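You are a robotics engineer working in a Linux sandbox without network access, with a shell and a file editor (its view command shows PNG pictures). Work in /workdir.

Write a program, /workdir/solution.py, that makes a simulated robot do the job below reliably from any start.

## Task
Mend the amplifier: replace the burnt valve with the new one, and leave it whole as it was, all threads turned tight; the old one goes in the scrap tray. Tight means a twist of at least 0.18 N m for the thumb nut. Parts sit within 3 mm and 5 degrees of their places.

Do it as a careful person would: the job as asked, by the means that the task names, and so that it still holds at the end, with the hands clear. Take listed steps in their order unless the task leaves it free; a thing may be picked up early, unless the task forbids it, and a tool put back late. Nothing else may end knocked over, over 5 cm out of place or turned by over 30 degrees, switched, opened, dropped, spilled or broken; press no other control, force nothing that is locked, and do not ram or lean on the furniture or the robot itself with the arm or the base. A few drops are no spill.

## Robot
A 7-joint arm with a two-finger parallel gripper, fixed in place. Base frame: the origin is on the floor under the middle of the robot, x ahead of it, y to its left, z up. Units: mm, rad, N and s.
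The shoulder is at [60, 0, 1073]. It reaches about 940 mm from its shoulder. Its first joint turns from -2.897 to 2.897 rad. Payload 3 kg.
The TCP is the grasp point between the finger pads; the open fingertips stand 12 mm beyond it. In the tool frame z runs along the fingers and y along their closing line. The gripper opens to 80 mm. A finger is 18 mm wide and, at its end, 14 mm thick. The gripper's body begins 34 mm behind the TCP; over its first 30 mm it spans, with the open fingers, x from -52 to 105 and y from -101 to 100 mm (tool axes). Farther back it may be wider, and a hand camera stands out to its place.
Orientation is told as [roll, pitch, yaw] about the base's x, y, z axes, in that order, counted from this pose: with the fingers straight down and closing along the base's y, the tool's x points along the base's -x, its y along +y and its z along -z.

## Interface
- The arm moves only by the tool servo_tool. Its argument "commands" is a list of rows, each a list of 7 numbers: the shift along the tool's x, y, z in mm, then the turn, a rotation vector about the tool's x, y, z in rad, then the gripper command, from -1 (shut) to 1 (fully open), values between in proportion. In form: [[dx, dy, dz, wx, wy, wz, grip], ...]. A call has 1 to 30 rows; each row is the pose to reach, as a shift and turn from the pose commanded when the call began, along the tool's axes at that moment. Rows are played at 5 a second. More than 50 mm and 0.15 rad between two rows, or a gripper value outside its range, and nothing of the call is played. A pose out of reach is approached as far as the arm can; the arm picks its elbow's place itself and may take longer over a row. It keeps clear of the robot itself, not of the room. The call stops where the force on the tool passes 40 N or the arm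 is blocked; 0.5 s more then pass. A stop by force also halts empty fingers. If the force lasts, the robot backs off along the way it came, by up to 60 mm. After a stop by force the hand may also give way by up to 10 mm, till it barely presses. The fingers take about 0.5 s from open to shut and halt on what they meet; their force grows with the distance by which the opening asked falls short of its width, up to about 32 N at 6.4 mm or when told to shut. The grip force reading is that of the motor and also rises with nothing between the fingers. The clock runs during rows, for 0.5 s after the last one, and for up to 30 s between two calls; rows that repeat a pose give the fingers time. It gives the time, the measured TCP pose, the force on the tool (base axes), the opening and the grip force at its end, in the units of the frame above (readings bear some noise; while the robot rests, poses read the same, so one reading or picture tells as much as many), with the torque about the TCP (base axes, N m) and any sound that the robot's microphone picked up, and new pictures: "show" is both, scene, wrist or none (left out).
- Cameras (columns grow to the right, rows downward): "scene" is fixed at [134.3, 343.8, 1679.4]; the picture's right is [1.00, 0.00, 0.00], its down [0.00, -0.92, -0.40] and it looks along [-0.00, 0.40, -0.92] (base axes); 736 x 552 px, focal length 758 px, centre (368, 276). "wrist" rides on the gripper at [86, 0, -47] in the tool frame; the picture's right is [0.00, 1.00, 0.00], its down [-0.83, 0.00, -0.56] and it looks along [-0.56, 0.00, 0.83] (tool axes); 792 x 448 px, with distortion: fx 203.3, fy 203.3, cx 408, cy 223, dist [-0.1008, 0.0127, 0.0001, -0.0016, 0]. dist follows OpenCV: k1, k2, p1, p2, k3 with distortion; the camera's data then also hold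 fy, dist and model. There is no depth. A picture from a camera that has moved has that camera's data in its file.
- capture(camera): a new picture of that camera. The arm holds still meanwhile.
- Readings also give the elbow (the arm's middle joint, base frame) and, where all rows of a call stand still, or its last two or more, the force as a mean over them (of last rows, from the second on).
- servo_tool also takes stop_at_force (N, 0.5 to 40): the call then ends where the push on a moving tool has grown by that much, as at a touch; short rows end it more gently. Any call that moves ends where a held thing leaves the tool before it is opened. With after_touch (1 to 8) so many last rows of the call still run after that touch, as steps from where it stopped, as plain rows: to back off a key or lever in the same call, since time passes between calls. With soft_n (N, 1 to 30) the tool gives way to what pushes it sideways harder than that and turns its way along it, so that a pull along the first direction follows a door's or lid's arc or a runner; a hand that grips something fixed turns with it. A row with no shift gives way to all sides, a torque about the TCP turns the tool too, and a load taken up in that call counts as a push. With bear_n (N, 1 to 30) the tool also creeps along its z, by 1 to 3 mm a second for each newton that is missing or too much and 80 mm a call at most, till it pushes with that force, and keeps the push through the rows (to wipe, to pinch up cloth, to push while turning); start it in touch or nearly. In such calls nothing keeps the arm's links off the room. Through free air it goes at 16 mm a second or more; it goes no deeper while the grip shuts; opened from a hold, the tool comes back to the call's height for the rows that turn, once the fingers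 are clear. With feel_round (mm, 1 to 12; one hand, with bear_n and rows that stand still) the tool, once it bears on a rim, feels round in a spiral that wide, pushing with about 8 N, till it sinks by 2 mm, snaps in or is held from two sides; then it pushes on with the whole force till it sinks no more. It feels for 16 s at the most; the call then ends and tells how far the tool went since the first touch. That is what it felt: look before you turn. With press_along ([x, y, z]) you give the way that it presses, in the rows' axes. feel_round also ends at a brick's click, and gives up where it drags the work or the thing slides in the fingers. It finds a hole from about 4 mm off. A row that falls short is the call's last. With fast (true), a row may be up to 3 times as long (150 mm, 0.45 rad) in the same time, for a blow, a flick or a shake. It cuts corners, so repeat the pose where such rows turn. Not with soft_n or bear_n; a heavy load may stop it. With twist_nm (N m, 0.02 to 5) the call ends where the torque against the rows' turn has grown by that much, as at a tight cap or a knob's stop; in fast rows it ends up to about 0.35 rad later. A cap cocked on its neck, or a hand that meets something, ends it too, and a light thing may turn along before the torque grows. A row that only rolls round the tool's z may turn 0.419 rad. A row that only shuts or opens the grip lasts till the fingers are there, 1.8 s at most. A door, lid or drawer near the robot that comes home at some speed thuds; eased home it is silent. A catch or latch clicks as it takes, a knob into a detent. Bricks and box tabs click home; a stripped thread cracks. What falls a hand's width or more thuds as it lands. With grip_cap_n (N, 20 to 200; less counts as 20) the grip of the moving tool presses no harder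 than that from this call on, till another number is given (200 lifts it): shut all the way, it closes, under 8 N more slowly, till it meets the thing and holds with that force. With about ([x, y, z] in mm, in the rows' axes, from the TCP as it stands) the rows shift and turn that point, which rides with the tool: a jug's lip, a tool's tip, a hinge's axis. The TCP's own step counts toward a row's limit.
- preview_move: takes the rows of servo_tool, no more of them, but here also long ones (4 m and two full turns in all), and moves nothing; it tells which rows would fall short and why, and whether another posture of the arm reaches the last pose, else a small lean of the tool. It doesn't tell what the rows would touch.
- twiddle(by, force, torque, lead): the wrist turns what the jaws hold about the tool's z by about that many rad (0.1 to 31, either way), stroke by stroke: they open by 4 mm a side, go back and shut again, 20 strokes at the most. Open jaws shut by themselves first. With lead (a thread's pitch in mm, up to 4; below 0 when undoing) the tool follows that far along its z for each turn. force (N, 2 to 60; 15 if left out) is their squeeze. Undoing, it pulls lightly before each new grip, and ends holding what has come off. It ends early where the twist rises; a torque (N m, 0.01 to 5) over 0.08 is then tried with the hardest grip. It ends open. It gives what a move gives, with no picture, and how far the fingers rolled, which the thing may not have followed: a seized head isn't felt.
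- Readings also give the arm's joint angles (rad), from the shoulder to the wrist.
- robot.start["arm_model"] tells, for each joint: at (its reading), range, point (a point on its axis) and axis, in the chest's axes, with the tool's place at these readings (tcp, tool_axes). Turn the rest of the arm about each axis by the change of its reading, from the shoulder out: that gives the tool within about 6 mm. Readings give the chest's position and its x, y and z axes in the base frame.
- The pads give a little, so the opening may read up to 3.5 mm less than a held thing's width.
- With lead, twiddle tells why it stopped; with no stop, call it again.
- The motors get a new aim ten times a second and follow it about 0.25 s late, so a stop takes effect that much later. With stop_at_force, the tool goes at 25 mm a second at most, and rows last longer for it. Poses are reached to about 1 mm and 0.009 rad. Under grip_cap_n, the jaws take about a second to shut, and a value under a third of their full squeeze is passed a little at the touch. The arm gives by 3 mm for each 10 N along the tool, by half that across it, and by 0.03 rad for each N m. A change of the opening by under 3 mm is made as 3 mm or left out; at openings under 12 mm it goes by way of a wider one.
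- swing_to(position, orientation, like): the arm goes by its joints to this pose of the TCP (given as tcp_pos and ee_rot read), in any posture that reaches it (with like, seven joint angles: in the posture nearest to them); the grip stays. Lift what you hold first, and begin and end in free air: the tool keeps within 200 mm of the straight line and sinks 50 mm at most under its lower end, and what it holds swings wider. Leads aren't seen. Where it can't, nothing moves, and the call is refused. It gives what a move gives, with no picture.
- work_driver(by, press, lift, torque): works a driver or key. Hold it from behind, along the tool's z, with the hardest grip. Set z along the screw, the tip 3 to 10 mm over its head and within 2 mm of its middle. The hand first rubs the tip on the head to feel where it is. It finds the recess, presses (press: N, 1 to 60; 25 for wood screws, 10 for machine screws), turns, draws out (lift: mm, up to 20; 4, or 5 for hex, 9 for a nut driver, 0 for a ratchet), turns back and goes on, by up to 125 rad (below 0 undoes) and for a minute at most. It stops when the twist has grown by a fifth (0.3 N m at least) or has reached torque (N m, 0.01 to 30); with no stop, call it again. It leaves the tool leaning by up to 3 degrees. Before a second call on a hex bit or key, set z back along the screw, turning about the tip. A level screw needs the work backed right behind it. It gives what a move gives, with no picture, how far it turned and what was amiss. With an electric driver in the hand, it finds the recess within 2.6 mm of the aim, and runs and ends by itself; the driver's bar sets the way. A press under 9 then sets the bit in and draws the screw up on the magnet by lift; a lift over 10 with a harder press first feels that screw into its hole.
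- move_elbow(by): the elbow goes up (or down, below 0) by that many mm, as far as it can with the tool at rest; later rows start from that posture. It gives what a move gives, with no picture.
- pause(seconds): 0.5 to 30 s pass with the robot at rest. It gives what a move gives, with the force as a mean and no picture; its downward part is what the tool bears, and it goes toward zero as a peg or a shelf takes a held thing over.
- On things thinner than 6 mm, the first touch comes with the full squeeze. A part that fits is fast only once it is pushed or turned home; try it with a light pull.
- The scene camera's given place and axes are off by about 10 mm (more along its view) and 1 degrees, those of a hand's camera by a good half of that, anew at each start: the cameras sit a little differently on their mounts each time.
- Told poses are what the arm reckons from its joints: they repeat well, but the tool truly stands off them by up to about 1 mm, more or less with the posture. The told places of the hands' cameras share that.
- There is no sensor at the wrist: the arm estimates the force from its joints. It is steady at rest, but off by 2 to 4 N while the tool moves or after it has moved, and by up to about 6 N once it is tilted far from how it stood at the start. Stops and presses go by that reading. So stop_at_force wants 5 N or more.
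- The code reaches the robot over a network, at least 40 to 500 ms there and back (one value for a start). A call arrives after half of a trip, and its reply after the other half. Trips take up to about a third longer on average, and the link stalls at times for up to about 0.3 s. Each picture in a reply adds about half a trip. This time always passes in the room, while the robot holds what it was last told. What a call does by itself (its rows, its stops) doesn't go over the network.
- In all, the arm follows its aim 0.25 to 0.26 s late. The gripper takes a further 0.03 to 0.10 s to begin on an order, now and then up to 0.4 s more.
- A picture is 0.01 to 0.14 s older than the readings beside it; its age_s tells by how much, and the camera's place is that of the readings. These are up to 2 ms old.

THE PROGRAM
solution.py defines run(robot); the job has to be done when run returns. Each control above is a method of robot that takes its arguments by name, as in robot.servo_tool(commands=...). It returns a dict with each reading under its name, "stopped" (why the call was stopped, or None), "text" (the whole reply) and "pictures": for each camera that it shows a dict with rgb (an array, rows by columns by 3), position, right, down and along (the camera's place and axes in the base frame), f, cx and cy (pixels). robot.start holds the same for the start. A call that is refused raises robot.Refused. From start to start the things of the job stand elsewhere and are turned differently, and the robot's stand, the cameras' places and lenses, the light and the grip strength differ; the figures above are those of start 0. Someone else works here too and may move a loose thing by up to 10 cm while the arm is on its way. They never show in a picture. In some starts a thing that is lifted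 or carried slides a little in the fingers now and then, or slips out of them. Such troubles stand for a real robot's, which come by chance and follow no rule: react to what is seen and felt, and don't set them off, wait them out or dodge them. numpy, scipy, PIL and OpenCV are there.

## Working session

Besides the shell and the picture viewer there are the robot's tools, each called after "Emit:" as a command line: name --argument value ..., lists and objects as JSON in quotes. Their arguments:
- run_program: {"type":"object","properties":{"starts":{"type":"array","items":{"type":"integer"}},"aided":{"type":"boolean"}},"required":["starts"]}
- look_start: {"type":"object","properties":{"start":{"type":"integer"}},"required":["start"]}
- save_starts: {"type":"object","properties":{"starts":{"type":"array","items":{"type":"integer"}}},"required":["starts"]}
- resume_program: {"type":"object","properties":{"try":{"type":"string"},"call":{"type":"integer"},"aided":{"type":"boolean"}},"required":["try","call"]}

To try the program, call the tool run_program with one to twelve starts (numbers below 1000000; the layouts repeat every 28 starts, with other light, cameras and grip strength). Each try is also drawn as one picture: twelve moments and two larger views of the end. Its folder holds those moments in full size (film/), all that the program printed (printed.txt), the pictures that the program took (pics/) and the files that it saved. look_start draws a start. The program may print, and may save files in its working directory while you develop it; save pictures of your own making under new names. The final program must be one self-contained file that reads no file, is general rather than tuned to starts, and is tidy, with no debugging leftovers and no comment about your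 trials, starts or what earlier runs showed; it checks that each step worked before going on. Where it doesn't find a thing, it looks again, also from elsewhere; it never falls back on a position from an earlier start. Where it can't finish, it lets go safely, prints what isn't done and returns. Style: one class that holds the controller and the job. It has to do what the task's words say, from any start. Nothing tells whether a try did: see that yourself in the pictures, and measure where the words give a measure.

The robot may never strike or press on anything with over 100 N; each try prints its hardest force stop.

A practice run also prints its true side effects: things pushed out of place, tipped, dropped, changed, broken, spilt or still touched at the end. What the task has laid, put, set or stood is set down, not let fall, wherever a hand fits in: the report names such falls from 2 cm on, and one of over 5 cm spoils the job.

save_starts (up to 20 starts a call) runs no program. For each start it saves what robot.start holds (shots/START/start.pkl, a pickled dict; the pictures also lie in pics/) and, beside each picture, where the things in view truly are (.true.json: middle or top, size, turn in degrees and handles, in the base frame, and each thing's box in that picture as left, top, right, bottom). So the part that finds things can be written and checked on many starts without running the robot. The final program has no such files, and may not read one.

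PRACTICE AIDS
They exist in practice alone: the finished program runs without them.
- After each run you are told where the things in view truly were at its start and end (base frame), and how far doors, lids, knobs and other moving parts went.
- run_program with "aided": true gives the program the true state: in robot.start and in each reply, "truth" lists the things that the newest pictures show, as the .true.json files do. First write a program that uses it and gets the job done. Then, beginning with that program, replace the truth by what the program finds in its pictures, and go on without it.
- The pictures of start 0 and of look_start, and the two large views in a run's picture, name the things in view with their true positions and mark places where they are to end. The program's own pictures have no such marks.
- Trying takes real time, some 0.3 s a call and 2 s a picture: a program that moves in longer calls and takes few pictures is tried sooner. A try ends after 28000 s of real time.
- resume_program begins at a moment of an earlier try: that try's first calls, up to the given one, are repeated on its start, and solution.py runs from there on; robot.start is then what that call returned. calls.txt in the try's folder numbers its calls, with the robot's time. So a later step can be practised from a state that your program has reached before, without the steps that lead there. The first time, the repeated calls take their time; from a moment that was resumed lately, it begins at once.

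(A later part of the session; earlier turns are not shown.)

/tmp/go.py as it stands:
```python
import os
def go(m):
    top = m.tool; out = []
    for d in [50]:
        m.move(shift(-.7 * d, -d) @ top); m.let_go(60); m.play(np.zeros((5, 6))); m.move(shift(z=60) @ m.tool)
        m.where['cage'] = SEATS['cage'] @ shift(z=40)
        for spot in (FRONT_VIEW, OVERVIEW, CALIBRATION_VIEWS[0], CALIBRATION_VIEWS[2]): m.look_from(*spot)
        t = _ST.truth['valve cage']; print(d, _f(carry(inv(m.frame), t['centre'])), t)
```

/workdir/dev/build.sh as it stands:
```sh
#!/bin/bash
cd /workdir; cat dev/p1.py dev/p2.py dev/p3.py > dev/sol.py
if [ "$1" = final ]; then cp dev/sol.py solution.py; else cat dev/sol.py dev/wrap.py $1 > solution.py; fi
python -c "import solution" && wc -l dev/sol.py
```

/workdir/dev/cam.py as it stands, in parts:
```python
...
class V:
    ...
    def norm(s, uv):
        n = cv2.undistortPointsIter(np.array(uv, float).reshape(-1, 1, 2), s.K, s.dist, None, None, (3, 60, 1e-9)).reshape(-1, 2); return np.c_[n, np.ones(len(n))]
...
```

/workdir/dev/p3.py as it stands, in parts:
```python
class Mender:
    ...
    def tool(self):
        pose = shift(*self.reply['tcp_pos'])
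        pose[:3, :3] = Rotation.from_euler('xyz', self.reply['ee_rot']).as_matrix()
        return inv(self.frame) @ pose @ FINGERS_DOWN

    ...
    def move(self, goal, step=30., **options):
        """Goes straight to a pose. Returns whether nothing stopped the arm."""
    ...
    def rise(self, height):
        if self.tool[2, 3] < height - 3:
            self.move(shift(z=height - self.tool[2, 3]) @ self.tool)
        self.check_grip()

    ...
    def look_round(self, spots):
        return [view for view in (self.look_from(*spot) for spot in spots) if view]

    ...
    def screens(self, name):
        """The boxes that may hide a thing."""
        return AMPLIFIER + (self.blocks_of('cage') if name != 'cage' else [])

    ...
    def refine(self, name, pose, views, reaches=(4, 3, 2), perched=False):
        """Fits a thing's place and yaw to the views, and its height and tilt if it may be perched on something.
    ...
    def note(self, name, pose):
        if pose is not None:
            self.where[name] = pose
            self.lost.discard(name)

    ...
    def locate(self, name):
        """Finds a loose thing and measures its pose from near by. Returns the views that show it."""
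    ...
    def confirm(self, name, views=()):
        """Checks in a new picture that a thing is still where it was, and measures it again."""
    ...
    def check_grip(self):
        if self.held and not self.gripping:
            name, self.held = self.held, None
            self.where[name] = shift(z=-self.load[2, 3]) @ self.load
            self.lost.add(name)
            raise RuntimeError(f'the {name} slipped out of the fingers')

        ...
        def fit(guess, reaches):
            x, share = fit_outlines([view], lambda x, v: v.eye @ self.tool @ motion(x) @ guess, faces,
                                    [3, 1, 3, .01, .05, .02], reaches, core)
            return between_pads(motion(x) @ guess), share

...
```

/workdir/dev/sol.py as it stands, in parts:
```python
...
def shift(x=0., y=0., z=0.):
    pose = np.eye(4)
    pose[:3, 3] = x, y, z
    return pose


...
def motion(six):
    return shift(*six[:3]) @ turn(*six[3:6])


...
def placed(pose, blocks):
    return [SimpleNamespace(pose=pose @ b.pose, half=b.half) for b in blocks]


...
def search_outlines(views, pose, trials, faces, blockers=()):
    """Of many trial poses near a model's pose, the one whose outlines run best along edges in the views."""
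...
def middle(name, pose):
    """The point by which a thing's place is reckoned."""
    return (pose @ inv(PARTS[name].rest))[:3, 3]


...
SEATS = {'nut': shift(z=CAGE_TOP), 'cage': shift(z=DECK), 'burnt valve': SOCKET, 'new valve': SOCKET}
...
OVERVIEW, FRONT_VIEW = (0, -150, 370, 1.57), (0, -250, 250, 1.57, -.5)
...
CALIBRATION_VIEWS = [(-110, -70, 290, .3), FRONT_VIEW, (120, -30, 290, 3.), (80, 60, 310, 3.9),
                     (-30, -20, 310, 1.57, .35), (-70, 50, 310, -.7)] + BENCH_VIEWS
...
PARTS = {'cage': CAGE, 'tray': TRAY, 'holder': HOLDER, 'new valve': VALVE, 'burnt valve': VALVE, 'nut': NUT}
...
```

```bash
cd /workdir; sed -n 361,700p dev/p3.py
```

```text
            self.mount = np.eye(4)
            return False
        for view in views:
            view.eye = inv(view.told @ self.mount) @ self.frame
        self.note_things(views[-2:])
        return True

    def correct(self, x=0., y=0., z=0.):
        """Shifts the frame, and with it all that the hand camera shows, to where the hand felt the amplifier."""
        frame = self.frame @ shift(x, y, z)
        self.bias, self.frame = frame @ inv(self.frame) @ self.bias, frame

    def plan_side(self):
        """Chooses the direction from which the hand takes a valve in the socket."""
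        best = -np.inf
        blocks = self.obstacles(*self.mounted) + [BENCH]
        for azimuth in np.radians([-35, -42, -50, -57, -87, -92]):
            seat = SOCKET @ turn(z=azimuth + math.pi)
            goal = seat @ VALVE_HOLD
            joints = self.posture(goal)
            if joints is None or self.posture(shift(z=130) @ goal @ shift(z=-60), joints) is None:
                continue
            hand = np.vstack([carry(goal @ shift(z=-back), hand_points(34)) for back in (0, 30, 60)])
            arm = np.vstack([self.arm_points(joints), carry(shift(*-60 * goal[:3, 2]), self.arm_points(joints))])
            gap = min(clearance(hand, blocks), clearance(arm, blocks) - 5)
            score = min(gap, 5) + 20 * min(.4, abs(joints[:, None] - self.limits).min())
            if gap > 1 and score > best:
                best, self.side = score, SimpleNamespace(seat=seat, joints=joints, points=np.vstack([hand, arm]))
        if self.side is None:
            raise RuntimeError('the valve socket is out of reach')

    # ---- Finding loose things

    def screens(self, name):
        """The boxes that may hide a thing."""
        return AMPLIFIER + (self.blocks_of('cage') if name != 'cage' else [])

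    def shelves(self, name):
        """The boxes on whose tops a thing may rest."""
        if name != 'nut':
            return [BENCH]
        return [BENCH, AMPLIFIER[0]] + self.blocks_of('cage') + self.blocks_of('holder') + self.blocks_of('tray')[:1]

    def refine(self, name, pose, views, reaches=(4, 3, 2), perched=False):
        """Fits a thing's place and yaw to the views, and its height and tilt if it may be perched on something.
        Returns its pose and how well it fits."""
        part, pivot = PARTS[name], middle(name, pose)
        is_round = name not in ('cage', 'tray', 'holder') and abs(pose[2, 2]) > .99
        rise, tilt = (10, .1) if perched else (.3, 1e-6)

        def moved(x):
            return shift(*pivot + x[:3]) @ turn(*x[3:]) @ shift(*-pivot) @ pose

        x, share = fit_outlines(views, lambda x, view: view.eye @ moved(x), part.faces,
                                [5, 5, rise, tilt, tilt, 1e-6 if is_round else .4 if part is NUT else .15], reaches,
                                placed(inv(pose), self.screens(name)) + part.core)
        return moved(x), share

    def orient_nut(self, guess, views):
        """Tells in which way a roughly found nut lies. Returns its pose and how well it fits."""
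        x, y, z = middle('nut', self.refine('nut', guess, views, (10, 5, 3))[0])
        places = [carry(view.eye, [(x, y, z)]) for view in views]
        views = [view for view, place in zip(views, places) if in_frame(view, project(view, place))[0]
                 and not hidden(place, view.hand + placed(view.eye, self.screens('nut')), 0)[0]]
        fits = [(guess, 0.)]
        for tilt, height in NUT_RESTS if views else []:
            for yaw in np.radians(range(0, 360, 45)) if 0 < tilt < math.pi else [0]:
                pose = shift(x, y, guess[2, 3] + height) @ turn(z=yaw) @ turn(y=tilt) @ NUT.rest
                pose, share = self.refine('nut', pose, views, (6, 3, 2))
                fits.append((pose, share * np.mean([likeness(view, pose, nut_solids(view.eye @ pose), YELLOW)
                                                    for view in views]).clip(0) ** 2))
        return max(fits, key=lambda fit: fit[1])

    def examine(self, name, guess, views, view):
        """Fits a thing, roughly found in one of the views, to them all. Returns its pose and how well it fits."""
        if name == 'nut':
            return self.orient_nut(guess, views)
        if PARTS[name] is not VALVE:
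            return self.refine(name, guess, views, (10, 5, 3, 2))
        guess = search_outlines(views, guess, jiggles(shift(*carry(guess, (0, 0, 30)))) @ guess, VALVE.faces,
                                placed(inv(guess), self.screens(name)) + VALVE.core)
        pose, share = self.refine(name, guess, views, (3, 2))
        return pose, 1.25 * share * ((brownness(view, pose) > 1.4) == (name == 'burnt valve'))

    def spot(self, name, views, area=SEARCH_AREA):
        """The pose of a loose thing within an area, or None if the views don't show it."""
        part, best, highest = PARTS[name], None, .3
        for view, shelf in itertools.product(views, self.shelves(name)):
            rgb, points, valid = ground_plan(view, corners(shelf)[:, 2].max() + part.level, area, 2)
            screens = placed(view.eye, self.screens(name))
            valid &= ~hidden(carry(view.eye, points.reshape(-1, 3)), screens, 0).reshape(valid.shape)
            borne = (abs(carry(inv(shelf.pose), points))[..., :2] < shelf.half[:2]).all(-1)
            if (valid & borne).sum() < 100:
                continue
            score, yaws = match_plan(shade(rgb, part.tint), valid, part.pattern, part.yaws, 2, .08)
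            for cell in peaks(score * borne, 3, .3):
                pose, fit = self.examine(name, shift(*points[cell]) @ turn(z=yaws[cell]) @ part.rest, views, view)
                if fit * score[cell] > highest:
                    best, highest = pose, fit * score[cell]
        if name == 'cage' and best is not None and best[:3, 0] @ self.where[name][:3, 0] < 0:
            return best @ turn(z=math.pi)
        return best

    def note(self, name, pose):
        if pose is not None:
            self.where[name] = pose
            self.lost.discard(name)

    def note_things(self, views):
        """Brings the places of the loose things up to date, as far as the views show them."""
        for name in PARTS:
            if name != self.held and name not in self.mounted and not (name == 'burnt valve' and self.scrapped):
                self.note(name, self.spot(name, views))

    def survey(self):
        self.note_things(self.look_round(BENCH_VIEWS))

    def guesses(self, name):
        """Yields where a thing may be: where it was, then where it shows in views from more and more sides."""
        yield self.where.get(name)
        views = []
        for spots in [BENCH_VIEWS] + [[spot] for spot in SPARE_VIEWS]:
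            views = views[-1:] + self.look_round(spots)
            yield self.spot(name, views)

    def locate(self, name):
        """Finds a loose thing and measures its pose from near by. Returns the views that show it."""
        for pose in self.guesses(name):
            for _ in range(3):
                if pose is None:
                    break
                place = middle(name, pose)
                views = self.look_at(name, place)
                pose = self.spot(name, views, [(c - 150, c + 150) for c in place[:2]])
                self.note(name, pose)
                if pose is not None and norm(middle(name, pose) - place) < 30:
                    return views
        raise RuntimeError(f'the {name} was not found')

    def search(self):
        """Finds a lost thing. One that slipped over its seat may have stayed there."""
        name = min(self.lost)
        if name in SEATS and name in self.where and norm((self.where[name] - SEATS[name])[:2, 3]) < 20:
            pose, share = self.refine(name, SEATS[name], self.look_round([FRONT_VIEW, OVERVIEW]), (16, 8, 4, 2), True)
            if share > .5:
                self.mounted.add(name)
                return self.note(name, pose)
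        self.locate(name)

    def confirm(self, name, views=()):
        """Checks in a new picture that a thing is still where it was, and measures it again."""
        view = self.look()
        pose, share = self.refine(name, self.where[name], [view], (8, 4, 2))
        if share < .35 or norm((pose - self.where[name])[:2, 3]) > 7:
            self.lost.add(name)
            raise RuntimeError(f'the {name} is no longer where it was')
        self.where[name], _ = self.refine(name, self.where[name], [*views, view])

    # ---- Taking and laying down

    def check_grip(self):
        if self.held and not self.gripping:
            name, self.held = self.held, None
            self.where[name] = shift(z=-self.load[2, 3]) @ self.load
            self.lost.add(name)
            raise RuntimeError(f'the {name} slipped out of the fingers')

    def note_held(self, name, in_hand):
        self.held, self.in_hand = name, in_hand
        self.mounted.discard(name)
        self.fitted.discard(name)
        del self.where[name]

    def shut_on(self, name):
        self.jaws(PARTS[name].grip)
        if not self.gripping or self.reply['grip_width'] > self.opening + 11:
            raise RuntimeError(f'the fingers missed the {name}')
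        self.note_held(name, between_pads(inv(self.tool) @ self.where[name]))

    def let_go(self, opening):
        self.where[self.held], self.held = self.load, None
        self.jaws(opening)

    def measure_load(self):
        """Measures how the part sits between the fingers: as it did before, or slid and turned."""
        def fit(guess, reaches):
            x, share = fit_outlines([view], lambda x, v: v.eye @ self.tool @ motion(x) @ guess, faces,
                                    [3, 1, 3, .01, .05, .02], reaches, core)
            return between_pads(motion(x) @ guess), share

        view, faces, core = self.look(of_load=True), HELD_FACES[self.held], PARTS[self.held].core
        trials = jiggles(self.tool @ turn(x=math.pi / 2), 1.5) @ self.load
        slid, better = fit(inv(self.tool) @ search_outlines([view], self.load, trials, faces, core), (4, 3, 2))
        pose, share = fit(self.in_hand, (10, 6, 3, 2, 2))
        self.in_hand = slid if better > share + .02 else pose

    def descend_on(self, name, hold, opening, views=()):
        """Brings the open fingers round a thing, after a last look from just above it."""
        self.jaws(opening)
        self.travel(shift(z=45) @ self.where[name] @ hold)
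        self.confirm(name, views)
        goal = self.where[name] @ hold
        self.arrive(shift(z=32) @ goal, .5)
        if self.feel(goal, step=3) and self.tool[2, 3] > goal[2, 3] + 4:
            raise RuntimeError(f'something is in the way of the fingers at the {name}')
        self.arrive(shift(z=max(0, self.tool[2, 3] - goal[2, 3])) @ goal, .6)

    def lay_down(self, goal, opening, into=None):
        """Lowers the held part at a tool pose till it rests, lets go and rises."""
        self.travel(shift(z=45) @ goal, within=.8)
        if into:
            self.confirm(into)
        if self.feel(shift(z=12) @ goal, step=4):
            raise RuntimeError(f'something is in the way of the {self.held}')
        if not self.feel(shift(z=-12) @ goal, 7):
            raise RuntimeError(f'nothing bears the {self.held}')
        self.let_go(opening)
        self.rise(self.tool[2, 3] + 45)

    def work_room(self):
        """Points in the space that the hand and the arm need at the socket and at the tray."""
        return np.vstack([self.side.points, carry(self.where['tray'], TRAY_ROOM)])

    def park(self):
        """Sets the nut or the cage on a free part of the bench, as nearly upright as the hand can tilt it."""
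        part = PARTS[self.held]
        tilt = np.clip(upright_tilt(self.in_hand), *TILT_RANGE)
        body = carry(overhead(0, 0, 0, 0, tilt) @ self.in_hand, skin(part.blocks, 10))
        offset = (*-body.mean(0)[:2], -body[:, 2].min())
        holds = [overhead(*offset, 0, t) for t in (tilt, *(TILT_RANGE if tilt in TILT_RANGE else [0]))]
        points = np.vstack([body + offset] + [carry(hold, hand_points(part.loose)[::3]) for hold in holds])
        blocks, needed, options = self.obstacles(), self.work_room(), []
        wanted = carry(self.where['new valve'], VALVE_ROOM)
        for x, y, yaw in itertools.product(*(range(*span, 20) for span in FREE_BENCH), np.arange(4) * math.pi / 2):
            spot = shift(x, y) @ turn(z=yaw)
            there = placed(spot @ holds[0] @ self.in_hand, part.blocks)
            edge = on_bench(corners(there[0]))
            if edge < 0 or clearance(corners(there[0]), blocks) < 12:
                continue
            gap = min(clearance(carry(spot, points), blocks), clearance(needed, there))
            if gap > 8:
                score = 2 * min(gap, 20) + 2 * min(clearance(wanted, there), 15) + min(edge, 45)
                score -= math.dist((x, y), part.berth) / 20 + norm(rotvec(spot @ holds[0] @ inv(self.tool)))
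                options.append((score, [spot @ hold for hold in holds], spot @ holds[0]))
        goal = self.choose(options)
        if goal is None:
            raise RuntimeError(f'there is no room for the {self.held}')
        self.lay_down(goal, part.loose)

    def peck(self, goals, clear, depth):
        """Lowers the held part toward one tool pose after another, till it comes within a depth of one.
        Returns that pose, or None."""
        for goal in goals:
            self.arrive(shift(z=clear) @ goal, .35)
            self.feel(goal, 7)
            if self.tool[2, 3] < goal[2, 3] + depth:
                return goal
            self.rise(goal[2, 3] + clear + 3)
        return None

    # ---- The nut

    def over_stud(self, height):
        """The tool's pose over the stud, with the wrist in the middle of its range."""
        return overhead(0, 0, height, self.outward(0, 0) + .3)

    def twiddle(self, **options):
        """Turns the nut stroke by stroke. Returns why that stopped, and how far the fingers rolled."""
        self.reply = self.robot.twiddle(**options)
        self.opening = NUT.grip if self.reply['grip_width'] < 30 else NUT.loose
        return self.reply['stopped'] or '', abs(self.reply['fingers rolled'])

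    def unwind(self, goal):
        """Rolls the open hand round the nut to a pose, the way round that the wrist has room for."""
        self.move(self.tool @ turn(z=(self.limits[6].mean() - self.reply['joint angles'][6]) / 2))
        self.arrive(goal, .6)

    def nut_lifts(self):
        """Whether a light pull raises the nut. If so, the fingers keep it."""
        start = self.tool
        self.jaws(NUT.grip)
        if self.gripping and not self.feel(shift(z=8) @ start, 7, 1) and self.reply['force'][2] > -5:
            return True
        self.jaws(NUT.loose)
        self.arrive(start, .6)
        return False

    def feel_height(self):
        """Sets the frame's height by a touch of the open fingertips on the cage."""
        if not self.feel(shift(z=-12) @ self.tool, 7, .8):
            raise RuntimeError('the fingertips do not meet the cage')
        self.correct(z=self.tool[2, 3] - CAGE_TOP - FINGERTIP)
        self.arrive(self.over_stud(CAGE_TOP + NUT_HOLD), .6)

    def unscrew_nut(self):
        self.descend_on('nut', inv(self.where['nut']) @ self.over_stud(CAGE_TOP + NUT_HOLD), NUT.loose + 4)
        if not self.touches:
            self.feel_height()
        risen = 0
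        for _ in range(8):
            stop, rolled = self.twiddle(by=-10.5, force=20, lead=-THREAD_PITCH, **({'torque': .6} if risen < 1 else {}))
            if 'come off' in stop:
                break
            self.touches += 1
            self.correct(*self.tool[:2, 3] / self.touches)
            risen = min(THREAD_LENGTH, risen + rolled * THREAD_PITCH / math.tau)
            self.unwind(self.over_stud(CAGE_TOP + NUT_HOLD + risen))
            if (stop or risen == THREAD_LENGTH) and self.nut_lifts():
                break
        else:
            raise RuntimeError('the nut does not come off')
        self.note_held('nut', FINGERS_DOWN @ shift(z=-NUT_HOLD))
        self.rise(CAGE_TOP + 50)
        self.park()

    def nut_hold(self):
        """The hold on the loose nut from which the hand can set it most nearly upright, or None if there is no room."""
        nut, blocks, points, options = self.where['nut'], self.obstacles('nut'), hand_points(NUT.loose), []
        foot = shift(*middle('nut', nut)[:2], carry(nut, np.vstack([KNURL, COLLAR]))[:, 2].min())
        for (hold, cost), yaw in itertools.product(NUT_HOLDS, np.radians(range(0, 360, 15))):
            goal = foot @ turn(z=yaw + math.atan2(nut[1, 2], nut[0, 2])) @ hold
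            skew, needed = abs(goal[:3, 1] @ nut[:3, 2]), upright_tilt(inv(goal) @ nut)
            gap = clearance(carry(goal, points), blocks) if skew < .28 else 0
            cost += 90 * (skew + abs(needed - np.clip(needed, *TILT_RANGE))) + 30 * (abs(needed) > .1)
            if gap > 1:
                options.append((min(gap, 20) - cost - norm(rotvec(inv(self.tool) @ goal)), [goal], inv(nut) @ goal))
        return self.choose(options)

    def take_nut(self):
        views, hold = self.locate('nut'), self.nut_hold()
        if hold is None:
            raise RuntimeError('the fingers have no room round the nut')
        self.descend_on('nut', hold, NUT.loose, views)
        self.shut_on('nut')
        self.rise(self.tool[2, 3] + 30)

    def start_nut(self):
        """Lowers the held nut over the stud onto the start of its thread."""
        self.travel(self.over_stud(CAGE_TOP + 45))
        self.measure_load()
```

```bash
cd /workdir; sed -n 701,1050p dev/p3.py
```

```text
        if abs(upright_tilt(self.in_hand)) > .15:
            raise RuntimeError('the nut sits askew in the fingers')
        x, _, z = self.in_hand[:3, 3]
        rings = [(r * math.cos(a), r * math.sin(a)) for r in (1.3, 2.6) for a in np.arange(0, math.tau, 1.4 / r)]
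        goals = [self.over_stud(CAGE_TOP) @ shift(dx - x, dy, -z) for dx, dy in [(0, 0)] + rings]
        if self.peck(goals, 17, THREAD_LENGTH + 3) is None:
            raise RuntimeError('the nut does not go over the stud')
        self.where['nut'], self.held = SEATS['nut'], None
        self.mounted.add('nut')

    def stroke(self):
        """Turns the wrist clockwise in small steps. Returns the twist that it meets, smoothed."""
        twists = []
        for _ in range(20):
            self.nudge(yaw=-.04)
            twists.append(self.reply['moment'][2])
        return np.convolve(twists[4:], np.ones(4) / 4, 'valid')

    def tighten_nut(self):
        """Turns the nut with the full grip. Returns whether it bore well over the twist that counts as tight."""
        start = self.over_stud(CAGE_TOP + NUT_HOLD) @ turn(z=-.4)
        self.jaws(NUT.loose)
        self.unwind(start)
        idle = self.stroke().mean()
        for _ in range(3):
            self.arrive(start, .5)
            self.jaws(0)
            twist = self.stroke().max() - idle
            self.jaws(NUT.loose)
            if twist > TIGHT + .08:
                return True
        return False

    def fit_nut(self):
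        self.start_nut()
        turned = 0.
        for _ in range(10):
            stop, rolled = self.twiddle(by=12.5, force=15, lead=THREAD_PITCH, torque=.22)
            turned += rolled
            if stop and self.tighten_nut():
                if turned < .6 * THREAD_ANGLE:
                    raise RuntimeError('the nut jams before it is down')
                self.fitted.add('nut')
                return self.rise(CRUISE)
            if turned > 2 * THREAD_ANGLE:
                break
            self.unwind(self.over_stud(CAGE_TOP + NUT_HOLD + 1))
        raise RuntimeError('the nut does not come tight')

    # ---- The cage

    def take_cage(self):
        mounted = 'cage' in self.mounted
        views = () if mounted else self.locate('cage')
        blocks, options = self.obstacles('cage'), []
        for yaw in (math.pi, 0):
            hold = overhead(0, 0, CAGE_HOLD, yaw)
            goal = self.where['cage'] @ hold
            gap = clearance(carry(goal, hand_points(CAGE.loose)), blocks)
            if gap > 0:
                cost = -yaw if mounted else norm(rotvec(inv(self.tool) @ goal))
                options.append((min(gap, 10) - cost, [goal, SEATS['cage'] @ hold], hold))
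        hold = self.choose(options)
        if hold is None:
            raise RuntimeError('the fingers have no room round the cage')
        self.descend_on('cage', hold, CAGE.loose, views)
        self.shut_on('cage')
        self.measure_load()
        x, y, z = self.load[:3, 3]
        self.home.setdefault('cage', shift(x, y / 2, z))
        self.move(shift(z=20) @ self.tool, 5)
        self.rise(self.tool[2, 3] + (115 if mounted else 10))

    def settle_cage(self, goal):
        """Wiggles the cage under a light push till it drops between its tabs. Returns whether it is down."""
        for size in (.8, 1.4, 2., 2.8):
            if self.tool[2, 3] > goal[2, 3] + 1.5:
                self.move(shift(z=self.tool[2, 3] - goal[2, 3]) @ goal)
                self.play([(0, size * math.sin(k * math.tau / 6), 0, 0, 0, size * .012 * math.sin(k * math.tau / 30))
                           for k in range(1, 31)], bear_n=5)
        return self.tool[2, 3] <= goal[2, 3] + 1.5

    def fit_cage(self):
        self.measure_load()
        self.travel(shift(z=135) @ self.home['cage'] @ inv(self.in_hand))
        self.measure_load()
        goal = self.home['cage'] @ inv(self.in_hand)
        self.arrive(shift(z=115) @ goal, .5)
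        if self.feel(shift(z=20) @ goal, step=4):
            raise RuntimeError('the cage does not go over the valves')
        goal = self.peck([shift(dx, 0, -4) @ goal for dx in (0, 1.5, -1.5, 3, -3)], 22, 11)
        if goal is None or not self.settle_cage(shift(z=4) @ goal):
            raise RuntimeError('the cage does not sit down')
        self.let_go(CAGE.loose)
        self.mounted.add('cage')
        self.fitted.add('cage')
        self.rise(CAGE_TOP + 50)

    def cage_in_way(self):
        """Whether the cage stands where the hand or the arm has yet to work on the valves."""
        return 'new valve' not in self.fitted and clearance(self.work_room(), self.blocks_of('cage')) < 2

    # ---- The valves

    def pull_valve(self):
        name, = self.mounted
        self.survey()
        if self.cage_in_way():
            return
        self.jaws(34)
        self.travel(self.side.seat @ VALVE_HOLD @ shift(z=-55), self.side.joints)
        view = self.look()
        self.where[name], share = self.refine(name, self.side.seat, [view], (5, 3, 2))
        if share < .3 or name == 'burnt valve' and brownness(view, self.where[name]) < 1.15:
            raise RuntimeError(f'the {name} does not show in its socket')
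        goal = self.where[name] @ VALVE_HOLD
        self.arrive(goal @ shift(z=-30), .5)
        self.feel(goal, step=3)
        self.arrive(goal, .5)
        self.shut_on(name)
        self.measure_load()
        seat = self.home.setdefault('valve', shift(*(self.load - self.side.seat)[:3, 3]) @ self.side.seat)
        self.move(shift(z=25) @ self.tool, 2)
        self.rise(self.tool[2, 3] + 80)
        if self.load[2, 3] < seat[2, 3] + 20:
            raise RuntimeError(f'the {name} does not come out')

    def in_tray(self):
        x, y, _ = middle('burnt valve', inv(self.where['tray']) @ self.where['burnt valve'])
        return abs(x) < 60 and abs(y) < 45

    def scrap_valve(self):
        """Lays the held valve in the tray."""
        if 'tray' in self.lost:
            self.locate('tray')
        self.measure_load()
        blocks, walls, options = self.obstacles(), self.blocks_of('tray')[1:], []
        hand, valve = hand_points(42), skin(VALVE.blocks, 8)
        yaws = np.radians([0, 25, 155, 180, 205, 335])
        for x, y, yaw, dip in itertools.product((-15, -5, 5, 15), (-12, 0, 12), yaws, (0, .07)):
            pose = self.where['tray'] @ lying(x, y, 4, yaw) @ shift(z=11) @ turn(y=-dip) @ shift(z=-11)
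            goal = pose @ inv(self.in_hand)
            gap = min(clearance(carry(shift(z=2) @ goal, hand), blocks) + 3, clearance(carry(pose, valve), walls))
            if gap - 10 * dip > 2:
                options.append((gap - 10 * dip, [goal], goal))
        goal = self.choose(options)
        if goal is None:
            return self.lay_valve()
        self.lay_down(goal, 42, 'tray')
        self.confirm('tray')
        self.scrapped = self.in_tray()

    def valve_hold(self, name, holds, least):
        """The best of (hold, cost) pairs for a lying valve that scores at least so much, and its opening; or None."""
        blocks, options = self.obstacles(name), []
        for opening in (36, 44):
            points = hand_points(opening)
            for hold, cost in holds:
                goal = self.where[name] @ hold
                gap = min(clearance(carry(goal, points), blocks), opening / 2 - 14)
                if gap > least:
                    options.append((gap - cost, [goal], (hold, opening)))
        return self.choose(options)

    def take_valve(self):
        """Takes a lying valve near its dome, with the camera on the dome's side, as the socket needs it.
        Where there is no room for that, it makes room."""
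        name = 'new valve' if self.scrapped else 'burnt valve'
        views = self.locate(name)
        self.note_things(views)
        self.scrapped = self.scrapped or self.in_tray()
        if name == 'burnt valve' and self.scrapped or self.cage_in_way():
            return None
        for holds, least, finish in ((READY_HOLDS, 2.5, self.lift_valve), (LIFTING_HOLDS, 1.5, self.lay_valve),
                                     (CROWN_HOLDS, 1, self.slide_valve)):
            choice = self.valve_hold(name, holds, least)
            if choice:
                self.descend_on(name, *choice, views)
                self.shut_on(name)
                return finish()
            if holds is LIFTING_HOLDS and clearance(carry(self.where[name], VALVE_ROOM), self.blocks_of('cage')) < 5:
                return self.take_cage()
        raise RuntimeError(f'the fingers have no room round the {name}')

    def lift_valve(self):
        self.rise(self.tool[2, 3] + 30)
        self.measure_load()

    def lay_valve(self):
        """Lays the held valve on a free part of the bench."""
        blocks, valve, options = self.obstacles(), skin(VALVE.blocks, 10), []
        holds = [inv(self.in_hand), VALVE_HOLD]
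        hands = np.vstack([carry(hold, hand_points(44)[::3]) for hold in holds])
        for x, y, yaw in itertools.product(*(range(*span, 15) for span in FREE_BENCH), np.radians(range(0, 360, 45))):
            pose = lying(x, y, 0, yaw)
            edge = on_bench(carry(pose, valve))
            if edge > 10 and clearance(carry(pose, valve), blocks) > 22:
                gap = min(clearance(carry(pose, hands), blocks), 12)
                cost = norm((pose - self.load)[:3, 3]) / 30 + norm(rotvec(inv(self.load) @ pose)) - min(edge, 50) / 5
                if gap > 4:
                    options.append((gap - cost, [pose @ hold for hold in holds], pose @ holds[0]))
        goal = self.choose(options)
        if goal is None:
            raise RuntimeError(f'there is no room for the {self.held}')
        self.rise(self.tool[2, 3] + 20)
        self.lay_down(goal, 44)

    def slide_valve(self):
        """Slides the held valve over the bench to where the fingers can get round it."""
        blocks, options = self.obstacles(), []
        valve = carry(self.load, skin(VALVE.blocks, 6))
        points = np.vstack([valve, carry(self.tool, hand_points(28))])
        least = min(clearance(points, blocks) - .5, 2)
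        hands = [carry(self.load @ valve_grip(at, flip=flip), hand_points(44)) for at in (40, 65) for flip in (0, 1)]
        for angle in np.radians(range(0, 360, 15)):
            for length in (3, *range(10, 130, 10)):
                way = np.array([math.cos(angle), math.sin(angle), 0]) * length
                if clearance(points + way, blocks) < least or on_bench(valve + way) < min(on_bench(valve) - 1, 10):
                    break
                gap, goal = max(clearance(hand + way, blocks) for hand in hands), shift(*way) @ self.tool
                options.append((min(gap, 9) - length / 30, [goal], goal))
        goal = self.choose(options)
        if goal is not None:
            self.feel(goal, 20, 3)
        self.let_go(36)
        self.rise(self.tool[2, 3] + 45)

    def valve_suits_socket(self):
        """Whether the valve is so held that the hand has room at the socket."""
        goal = self.home['valve'] @ inv(self.in_hand)
        return goal[2, 0] > .9 and clearance(carry(goal, hand_points(28)), self.obstacles()) > -2

    def push_valve(self):
        """Pushes down in small steps till the valve snaps home. Returns whether it did."""
        lowest = self.tool[2, 3] - 12
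        for _ in range(25):
            if self.snapped or self.reply['force'][2] > 30 or self.tool[2, 3] < lowest:
                break
            self.nudge(z=-1.2)
        return self.snapped

    def fit_valve(self):
        """Plugs the held valve in. If the grip can't drive it home, the fingertips press on its dome."""
        seat, self.snapped = self.home['valve'], False
        self.travel(shift(z=75) @ seat @ inv(self.in_hand), self.side.joints)
        self.measure_load()
        if not self.valve_suits_socket():
            raise RuntimeError('the valve has shifted too far in the fingers')
        offsets = [(0, 0), (2, 0), (-2, 0), (0, 2), (0, -2), (4, 0), (-4, 0), (2, 2), (2, -2), (-2, 2), (-2, -2)]
        if self.peck([seat @ shift(dx, dy) @ inv(self.in_hand) for dx, dy in offsets], 17, 8) is None:
            raise RuntimeError('the valve does not go into the socket')
        self.push_valve()
        self.let_go(34)
        self.mounted.add('new valve')
        self.where['new valve'] = seat
        self.move(self.tool @ shift(z=-55), 10)
        if not self.snapped:
            dome = overhead(*seat[:2, 3], seat[2, 3] + 103, self.outward(*seat[:2, 3]))
            self.jaws(0)
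            self.travel(shift(z=35) @ dome, within=.5)
            self.feel(dome, 7)
            self.push_valve()
            self.rise(dome[2, 3] + 35)
        if not self.snapped:
            raise RuntimeError('the valve does not snap home')
        self.fitted.add('new valve')

    # ---- The job

    def put_down(self):
        return self.lay_valve() if PARTS[self.held] is VALVE else self.park()

    def next_step(self):
        """The step that the state of things calls for; None once the job is done."""
        if self.side is None:
            return self.find_amplifier
        nut_astray = 'nut' in self.where and 'nut' not in self.mounted and self.where['nut'][2, 3] > DECK - 10
        if self.held == 'burnt valve':
            return self.scrap_valve
        if self.held == 'new valve':
            return self.fit_valve if self.valve_suits_socket() else self.put_down
        if self.held == 'cage':
            return self.fit_cage if 'new valve' in self.fitted and not nut_astray else self.put_down
        if self.held == 'nut':
            return self.fit_nut if 'cage' in self.fitted and abs(upright_tilt(self.in_hand)) < .1 else self.put_down
        if self.lost:
            return self.search
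        to_take_off = self.mounted - self.fitted
        if 'nut' in to_take_off:
            return self.unscrew_nut
        if nut_astray:
            return self.take_cage if 'cage' in self.mounted and self.nut_hold() is None else self.take_nut
        if 'cage' in to_take_off or self.cage_in_way():
            return self.take_cage
        if to_take_off:
            return self.pull_valve
        steps = {'new valve': self.take_valve, 'cage': self.take_cage, 'nut': self.take_nut}
        return next((step for name, step in steps.items() if name not in self.fitted), None)

    def get_clear(self):
        if not self.held and self.reply['grip_width'] > 15:
            self.jaws(min(80, max(self.opening, self.reply['grip_width'] + 8)))
        if self.side:
            self.move(self.raised(self.tool, min(self.tool[2, 3] + 110, CRUISE)), 10)
        self.check_grip()

    def recover(self):
        """Gets the hand clear and looks round again. A part that gave trouble is put down, to be taken afresh."""
        self.get_clear()
        if not self.side or 'nut' in self.mounted and not self.touches:
            return self.find_amplifier()
        self.survey()
        if self.held and self.held != 'burnt valve':
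            self.put_down()

    def attempt(self, step):
        """Takes a step. Returns whether it worked."""
        try:
            step()
            return True
        except (RuntimeError, ValueError, self.robot.Refused) as trouble:
            print(f'Trouble: {trouble}.')
            return False

    def mend(self):
        troubles = 0
        for _ in range(70):
            step = self.next_step()
            if step is None:
                return
            if not self.attempt(step):
                troubles += 1
                if troubles > 12:
                    break
                self.attempt(self.recover)
        if self.held:
            self.attempt(self.put_down)
        self.attempt(self.get_clear)
        undone = [f'the {name} is not fitted' for name in ('new valve', 'cage', 'nut') if name not in self.fitted]
        print('Not done:', ', '.join(['the burnt valve is not in the tray'] * (not self.scrapped) + undone))


def run(robot):
    Mender(robot).mend()
```

```bash
cd /workdir; python - <<'E'
s=open('dev/p3.py').read()
old=s[s.index("    def search(self):"):s.index("    def confirm(self")]
new='''    def spot_on_seat(self, name):
        """The pose of a thing that sits on its seat, perhaps high and askew, or None if it doesn't show there."""
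        part, random, fits = PARTS[name], np.random.default_rng(0), []
        views = self.look_round([OVERVIEW] + CALIBRATION_VIEWS[:3])
        for pose in [SEATS[name]] * 6:
            for size in (1, .5, .25):
                steps = random.normal(0, np.multiply(size, (4, 4, 10, .12, .12, .07)), (3000, 6))
                pivot = part.blocks[-1].pose
                trials = pose @ pivot @ np.array([motion(step) for step in steps]) @ inv(pivot)
                pose = search_outlines(views, pose, trials, part.faces, placed(inv(pose), self.screens(name)))
            fits.append(self.refine(name, pose, views, perched=True))
        pose, share = max(fits, key=lambda fit: fit[1])
        aside = norm((middle(name, pose) - middle(name, SEATS[name]))[:2])
        return pose if share > .5 and aside < part.blocks[-1].half[0] / 2 else None

    def search(self):
        """Finds a lost thing. One that slipped over its seat may have stayed there."""
        name = min(self.lost)
        if name in SEATS and name in self.where and norm((self.where[name] - SEATS[name])[:2, 3]) < 25:
            self.note(name, self.spot_on_seat(name))
            if name not in self.lost:
                return self.mounted.add(name)
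        self.locate(name)

'''
s=s.replace(old,new)
s=s.replace('''        self.move(shift(z=20) @ self.tool, 5)
        self.rise(self.tool[2, 3] + (115 if mounted else 10))
''','''        self.move(self.tool @ shift(z=-20), 5)
        self.move(self.tool @ shift(z=-115 if mounted else -10))
        self.check_grip()
''')
open('dev/p3.py','w').write(s)
E
dev/build.sh; cat dev/resume.py; cat dev/drop.sh; cat dev/snap.py; cat dev/wrap.py; ls dev
```

```text
1517 dev/sol.py
"usage: resume.py RUN SNAPCALL file  -> solution.py that restores the snapshot and runs go(m) from file"
import sys,pickle,glob,base64,subprocess
d=glob.glob(f'runs/{sys.argv[1]}*')[0]; S=pickle.load(open(d+'/snaps.pkl','rb')); n=int(sys.argv[2])
print(sorted(S)); k=max(c for c in S if c<=n)
extra=f'''
import base64 as _b
_SNAP={base64.b64encode(S[k])!r}
{open(sys.argv[3]).read()}
def run(robot):
    st=_pk.loads(_b.b64decode(_SNAP)); t0=_time.process_time()
    class R:
        start=dict(robot.start,arm_model=st['arm'],**{{'chest position':st['chest'][:3,3],'chest axes':st['chest'][:3,:3].T}}); Refused=robot.Refused
        def __getattr__(s,n): return getattr(robot,n)
    m=Mender(R()); vars(m).update(st); _ST.calls={n}
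    try: go(m)
    except Exception: print('FAILED', _tb.format_exc())
    print('END calls', _ST.calls, 'time', m.reply['time']); m.finish()
'''
open('/tmp/extra.py','w').write(extra); subprocess.run(['dev/build.sh','/tmp/extra.py'])
sed "s/(DS)/[$1]/" dev/drop_t.py > /tmp/go.py; python dev/resume.py 043_start66 72 /tmp/go.py > /dev/null
from k import *
def snap(run,call):
    S=pickle.load(open(glob.glob(f'runs/{run}*')[0]+'/snaps.pkl','rb')); st=pickle.loads(S[max(c for c in S if c<=call)])
    m=Mender.__new__(Mender); vars(m).update(st); return m


# ======== practice-only logging ========
import pickle as _pk, traceback as _tb, time as _time
_Base = Mender
import builtins as _bi
def print(*a):
    _bi.print(*a); t = ' '.join(map(str, a))
    if any(k in t for k in ('Trouble', 'FAILED', 'thud', 'Not done')) and 'SUMMARY' not in t: _ST.notes.append(f'{_ST.calls}:' + t.strip()[-110:])
_fit = fit_outlines
_ST = SimpleNamespace(n=0, calls=0, tag='', truth={}, fits=[], save=True, touched=set(), snaps={}, notes=[], holding=lambda: None)
def _draw(view, pose, faces, blockers):
    ps = []
    for s, t in faces:
        P, px, n, f = outline(view, pose, s, blockers); ps.append(px[f])
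    a = np.vstack(ps + [project(view, pose[None, :3, 3]).clip(5, 440)]); x0, y0 = np.maximum(a.min(0) - 25, 0).astype(int); x1, y1 = (a.max(0) + 25).astype(int)
    im = (255 * (view.rgb[y0:y1, x0:x1, ::-1] / 255) ** .7).astype(np.uint8); sc = 320 / max(im.shape[:2])
    im = cv2.resize(im, None, fx=sc, fy=sc, interpolation=cv2.INTER_CUBIC)
    for p in a: cv2.circle(im, tuple(np.round((p - [x0, y0] + .5) * sc - .5).astype(int).tolist()), 1, (0, 255, 0), -1)
    out = np.zeros((322, 322, 3), np.uint8); out[:im.shape[0], :im.shape[1]] = im; return out
def fit_outlines(views, pose_in, faces, spread, reaches, blockers=()):
    x, share = _fit(views, pose_in, faces, spread, reaches, blockers)
    _ST.last = (views[-1], pose_in(x, views[-1]), faces, blockers, share) if views else None
    return x, share
class _Rob:
    def __init__(s, robot): s.r = robot; s.start = robot.start; s.Refused = robot.Refused; s.seen(robot.start)
    def seen(s, r):
        for t in r.get('truth') or []:
            o = _ST.truth.get(t['name']); c = lambda t: np.array(t.get('centre', t.get('top')))
            if o and t['name'] != 'machine head' and norm(c(o) - c(t)) > 2.5 and t['name'] not in _ST.touched: print('   MOVED', t['name'], o['call'], c(o), '->', _ST.calls, c(t), t.get('yaw'), t.get('tilt'))
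            if t['name'] != _ST.holding(): _ST.touched.discard(t['name'])
            _ST.truth[t['name']] = dict(t, call=_ST.calls)
        if _ST.holding(): _ST.touched.add(_ST.holding())
    def __getattr__(s, name):
        def f(**kw):
            try: r = getattr(s.r, name)(**kw)
            except s.Refused as e: _ST.calls += 1; print('   refused', name, e); raise
            _ST.calls += 1; s.seen(r)
            extra = [l for l in r.get('text', '').split('\n') if 'heard' in l]
            st = r.get('stopped')
            if extra or (st and 'as much as was asked' not in st): print('   !', _ST.calls, name, st, extra, r.get('tcp_pos'), r.get('grip_width'))
            return r
        return f
_TN = {'nut': ('thumb nut', 8), 'cage': ('valve cage', 46), 'tray': ('scrap', 4), 'holder': ('valve holder', 9), 'new valve': ('new valve', 45.5), 'burnt valve': ('burnt valve', 45.5)}
def _f(a, n=1): return str(np.round(np.array(a, float), n).tolist()).replace(' ', '')
class Mender(_Base):
    def __init__(s, robot):
        super().__init__(_Rob(robot)); _ST.holding = lambda: s.held and _TN[s.held][0]; s.tiles = []; s.pics = []
    def note_held(s, name, p):
        super().note_held(name, p); _ST.touched.add(_TN[name][0])
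    def err(s, name, pose):
        t = _ST.truth.get(_TN[name][0])
        if not t or t['call'] < _ST.calls - 1: return ''
        return f"err {_f(carry(pose, [0, 0, _TN[name][1]]) - carry(inv(s.frame), t.get('centre', t.get('top'))))} tilt {t.get('tilt')} vs {math.degrees(math.acos(min(1, pose[2, 2]))):.1f}"
    def tile(s, tag):
        if _ST.last:
            im = _draw(*_ST.last[:4]); cv2.putText(im, f'{_ST.calls} {tag} {_ST.last[4]:.2f}', (3, 14), 0, .45, (0, 0, 255), 1); s.tiles.append(im)
    def look(s, *a, **k):
        v = super().look(*a, **k)
        s.pics.append(dict(call=_ST.calls, stack=[f.name for f in _tb.extract_stack()[-14:-1] if f.name != 'w'], view={**vars(v), 'rgb': v.rgb.astype(np.uint8)}, tool=s.tool, frame=s.frame, mount=s.mount, held=s.held, in_hand=s.in_hand, where=dict(s.where), width=s.reply['grip_width'], truth={k: t for k, t in _ST.truth.items() if t['call'] == _ST.calls}))
        return v
    def finish(s):
        _pk.dump(s.pics, open('pics.pkl', 'wb')); _pk.dump(_ST.snaps, open('snaps.pkl', 'wb'))
        if s.tiles:
            t = s.tiles + [np.zeros_like(s.tiles[0])] * (-len(s.tiles) % 6); cv2.imwrite('fits.png', np.vstack([np.hstack(t[i:i + 6]) for i in range(0, len(t), 6)]))
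def _wrap(name, after=None):
    base = getattr(_Base, name, None)
    if base is None: return
    def w(s, *a, **k):
        if after is None: print(f"{_ST.calls} t{s.reply['time']:.0f} > {name} {[x for x in a if isinstance(x, str)]}")
        if after is None: _ST.snaps[_ST.calls] = _pk.dumps({k: v for k, v in vars(s).items() if k not in ('robot', 'tiles', 'pics', 'reply')})
        before = s.in_hand
        if name in ('twiddle', 'nut_lifts'): _ST.touched.add('thumb nut')
        try: r = base(s, *a, **k)
        except RuntimeError:
            if name == 'confirm': s.tile('FAILED ' + a[0])
            raise
        if after: print('  ', _ST.calls, name, after(s, a, r, before))
        return r
    setattr(Mender, name, w)
for _n in 'find_amplifier plan_side unscrew_nut park take_cage locate search pull_valve scrap_valve take_valve shift_valve slide_valve lay_valve fit_valve take_nut fit_cage survey fit_nut tighten_nut recover'.split(): _wrap(_n)
def _ml(s, a, r, before):
    s.tile(s.held); d = s.in_hand @ inv(before)
    return f"{s.held} share {_ST.last[4]:.2f} moved {_f(d[:3, 3])} {_f(np.degrees(rotvec(d)))} w {s.reply['grip_width']} {s.err(s.held, s.load)}"
_wrap('measure_load', _ml)
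def _do(s, a, r, b):
    s.tile('descend ' + a[0]); return f"{a[0]} share {_ST.last[4]:.2f} {s.err(a[0], s.where[a[0]])}"
_wrap('confirm', _do)
_wrap('spot', lambda s, a, r, b: f"{a[0]} {None if r is None else _f(r[:3, 3]) + ' ' + s.err(a[0], r)}")
_wrap('feel', lambda s, a, r, b: f"{r} at {_f(s.tool[:3, 3])} goal {_f(a[0][:3, 3])} F {s.reply['force']}")
_wrap('twiddle', lambda s, a, r, b: f"{_f(s.tool[:3, 3])} {r} w {s.reply['grip_width']}")
_wrap('stroke', lambda s, a, r, b: f"mean {r.mean():.3f} max {r.max():.3f}")
_wrap('calibrate', lambda s, a, r, b: f"{r} share {_ST.last and _ST.last[4]:.2f} {s.err('cage', shift(z=DECK)) if 'valve cage' in _ST.truth else ''} mount {_f(s.mount[:3, 3])}")
_wrap('correct', lambda s, a, r, b: f"bias {_f(inv(s.frame)[:3, :3] @ s.bias[:3, 3])}")
_wrap('nut_lifts', lambda s, a, r, b: f"{r} {s.reply['force']}")
_wrap('settle_cage', lambda s, a, r, b: f"{r} {_f(s.tool[:3, 3])} goal {_f(a[0][:3, 3])}")
_wrap('push_valve', lambda s, a, r, b: f"{r} {_f(s.tool[:3, 3])} F {s.reply['force']}")
_wrap('let_go', lambda s, a, r, b: f"tool {_f(s.tool[:3, 3])}")
def run(robot):
    m = Mender(robot); t0 = _time.process_time()
    try: m.mend()
    except Exception: print('FAILED', _tb.format_exc())
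    print('END calls', _ST.calls, 'time', m.reply['time'], 'cpu', round(_time.process_time() - t0), 'side', m.side and round(math.degrees(rotvec(m.side.seat)[2]) - 180), m.side and _f(m.side.joints, 2))
    m.finish(); print(' ' * 3000 + '\nSUMMARY', _ST.notes, 'fitted', sorted(m.fitted), m.scrapped)
ba.py
base.py
build.sh
c1.py
cam.py
cover.py
d0.npy
drop.sh
drop_t.py
dry.py
dryall.sh
ds.pkl
e1.py
e10.py
e11.py
e2.py
e3.py
e4.py
e5.py
e6.py
e7.py
e8.py
e9.py
geo.py
h.py
ikstudy.py
k.py
meas_test.py
meas_test2.py
meas_test3.py
mont.py
old
p1.py
p2.py
p3.py
plotdry.py
recal_test.py
recal_test2.py
recal_test3.py
resume.py
runs.pkl
snap.py
sol.py
t1.py
t2.py
t3.py
t4.py
t5.py
t6.py
t7.py
t8.py
t9.py
vcand.py
vdata.py
veval.py
veval2.py
vplace.py
vrep.py
vsnap.py
wrap.py
```

```bash
cd /workdir; ls runs | tail -20; sed -n 60,110p runs/043_start67/calls.txt | cut -c1-150; ls runs/050_start66; cat runs/050_start66/calls.txt | tail -20 | cut -c1-150
```

```text
042_start59
043_start56
043_start57
043_start66
043_start67
043_start70
043_start71
043_start72
043_start76
044_start56
045_start56
046_start56
047_start0
047_start56
048_start0
049_start16
049_start56
050_start66
051_start66
052_start66
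60 299.4 s servo_tool
61 301.9 s servo_tool
62 305.2 s swing_to
63 306.4 s servo_tool
64 306.6 s capture
65 307.7 s servo_tool
66 308.7 s servo_tool
67 309.7 s servo_tool
68 310.6 s servo_tool
69 313.6 s servo_tool
70 314.9 s servo_tool
71 315.1 s capture
72 317.1 s servo_tool
73 318.7 s servo_tool
74 320.1 s servo_tool
75 321.4 s servo_tool
76 324.8 s swing_to
77 325.0 s capture
78 327.1 s swing_to
79 327.4 s capture
80 348.5 s swing_to
81 348.8 s capture
82 351.2 s swing_to
83 351.5 s capture
84 353.5 s swing_to
85 353.7 s capture
86 356.8 s swing_to
87 357.0 s capture
88 361.0 s swing_to
89 361.3 s capture
90 364.2 s swing_to
91 364.5 s capture
92 369.3 s swing_to
93 369.5 s capture
94 375.3 s swing_to
95 375.5 s capture
96 381.4 s swing_to
97 384.2 s swing_to
98 384.5 s capture
99 390.7 s swing_to
100 393.8 s swing_to
101 394.0 s capture
102 399.6 s swing_to
103 399.8 s capture
104 403.2 s servo_tool
105 404.6 s servo_tool
106 408.5 s swing_to
107 412.2 s swing_to
108 412.4 s capture
109 414.8 s swing_to
110 415.1 s capture
calls.txt
film
film.png
pics
pics.pkl
printed.txt
snaps.pkl
solution.py
66 296.0 s capture
67 296.8 s servo_tool
68 299.6 s servo_tool
69 300.7 s servo_tool
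70 300.8 s capture
71 302.3 s servo_tool
72 303.6 s servo_tool
73 304.4 s servo_tool
74 305.5 s servo_tool
75 307.1 s servo_tool
76 308.1 s servo_tool
77 312.4 s swing_to
78 312.4 s capture
79 314.7 s swing_to
80 314.7 s capture
81 317.6 s swing_to
82 317.7 s capture
83 320.8 s swing_to
84 323.4 s swing_to
85 323.4 s capture
```

```bash
cd /workdir; cat dev/drop_t.py; printf 'def go(m):\n    m.mend()\n' > /tmp/go.py; python dev/resume.py 043_start67 79 /tmp/go.py; grep -n "^7[0-9] \|^8[0-9] " runs/043_start67/printed.txt | head
```

```text
import os
def go(m):
    top = m.tool; out = []
    for d in (DS):
        m.move(shift(-.7 * d, -d) @ top); m.let_go(60); m.play(np.zeros((5, 6))); m.move(shift(z=60) @ m.tool)
        m.where['cage'] = SEATS['cage'] @ shift(z=40)
        for spot in (FRONT_VIEW, OVERVIEW, CALIBRATION_VIEWS[0], CALIBRATION_VIEWS[2]): m.look_from(*spot)
        t = _ST.truth['valve cage']; print(d, _f(carry(inv(m.frame), t['centre'])), t)
1517 dev/sol.py
[0, 23, 48, 59, 73, 75, 79, 83, 103, 105, 110, 114, 134, 136, 141, 145, 165, 167, 172, 176, 196, 198, 203, 207, 227, 229, 234, 238, 258, 260, 265, 269, 289, 291, 296, 300, 321, 323, 328, 332, 354, 356, 361, 365, 385, 387, 392, 396, 418, 420, 425, 429]
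30:73 t319 > recover []
31:75 t321 > survey []
37:79 t327 > search []
38:83 t351 > locate ['cage']
```

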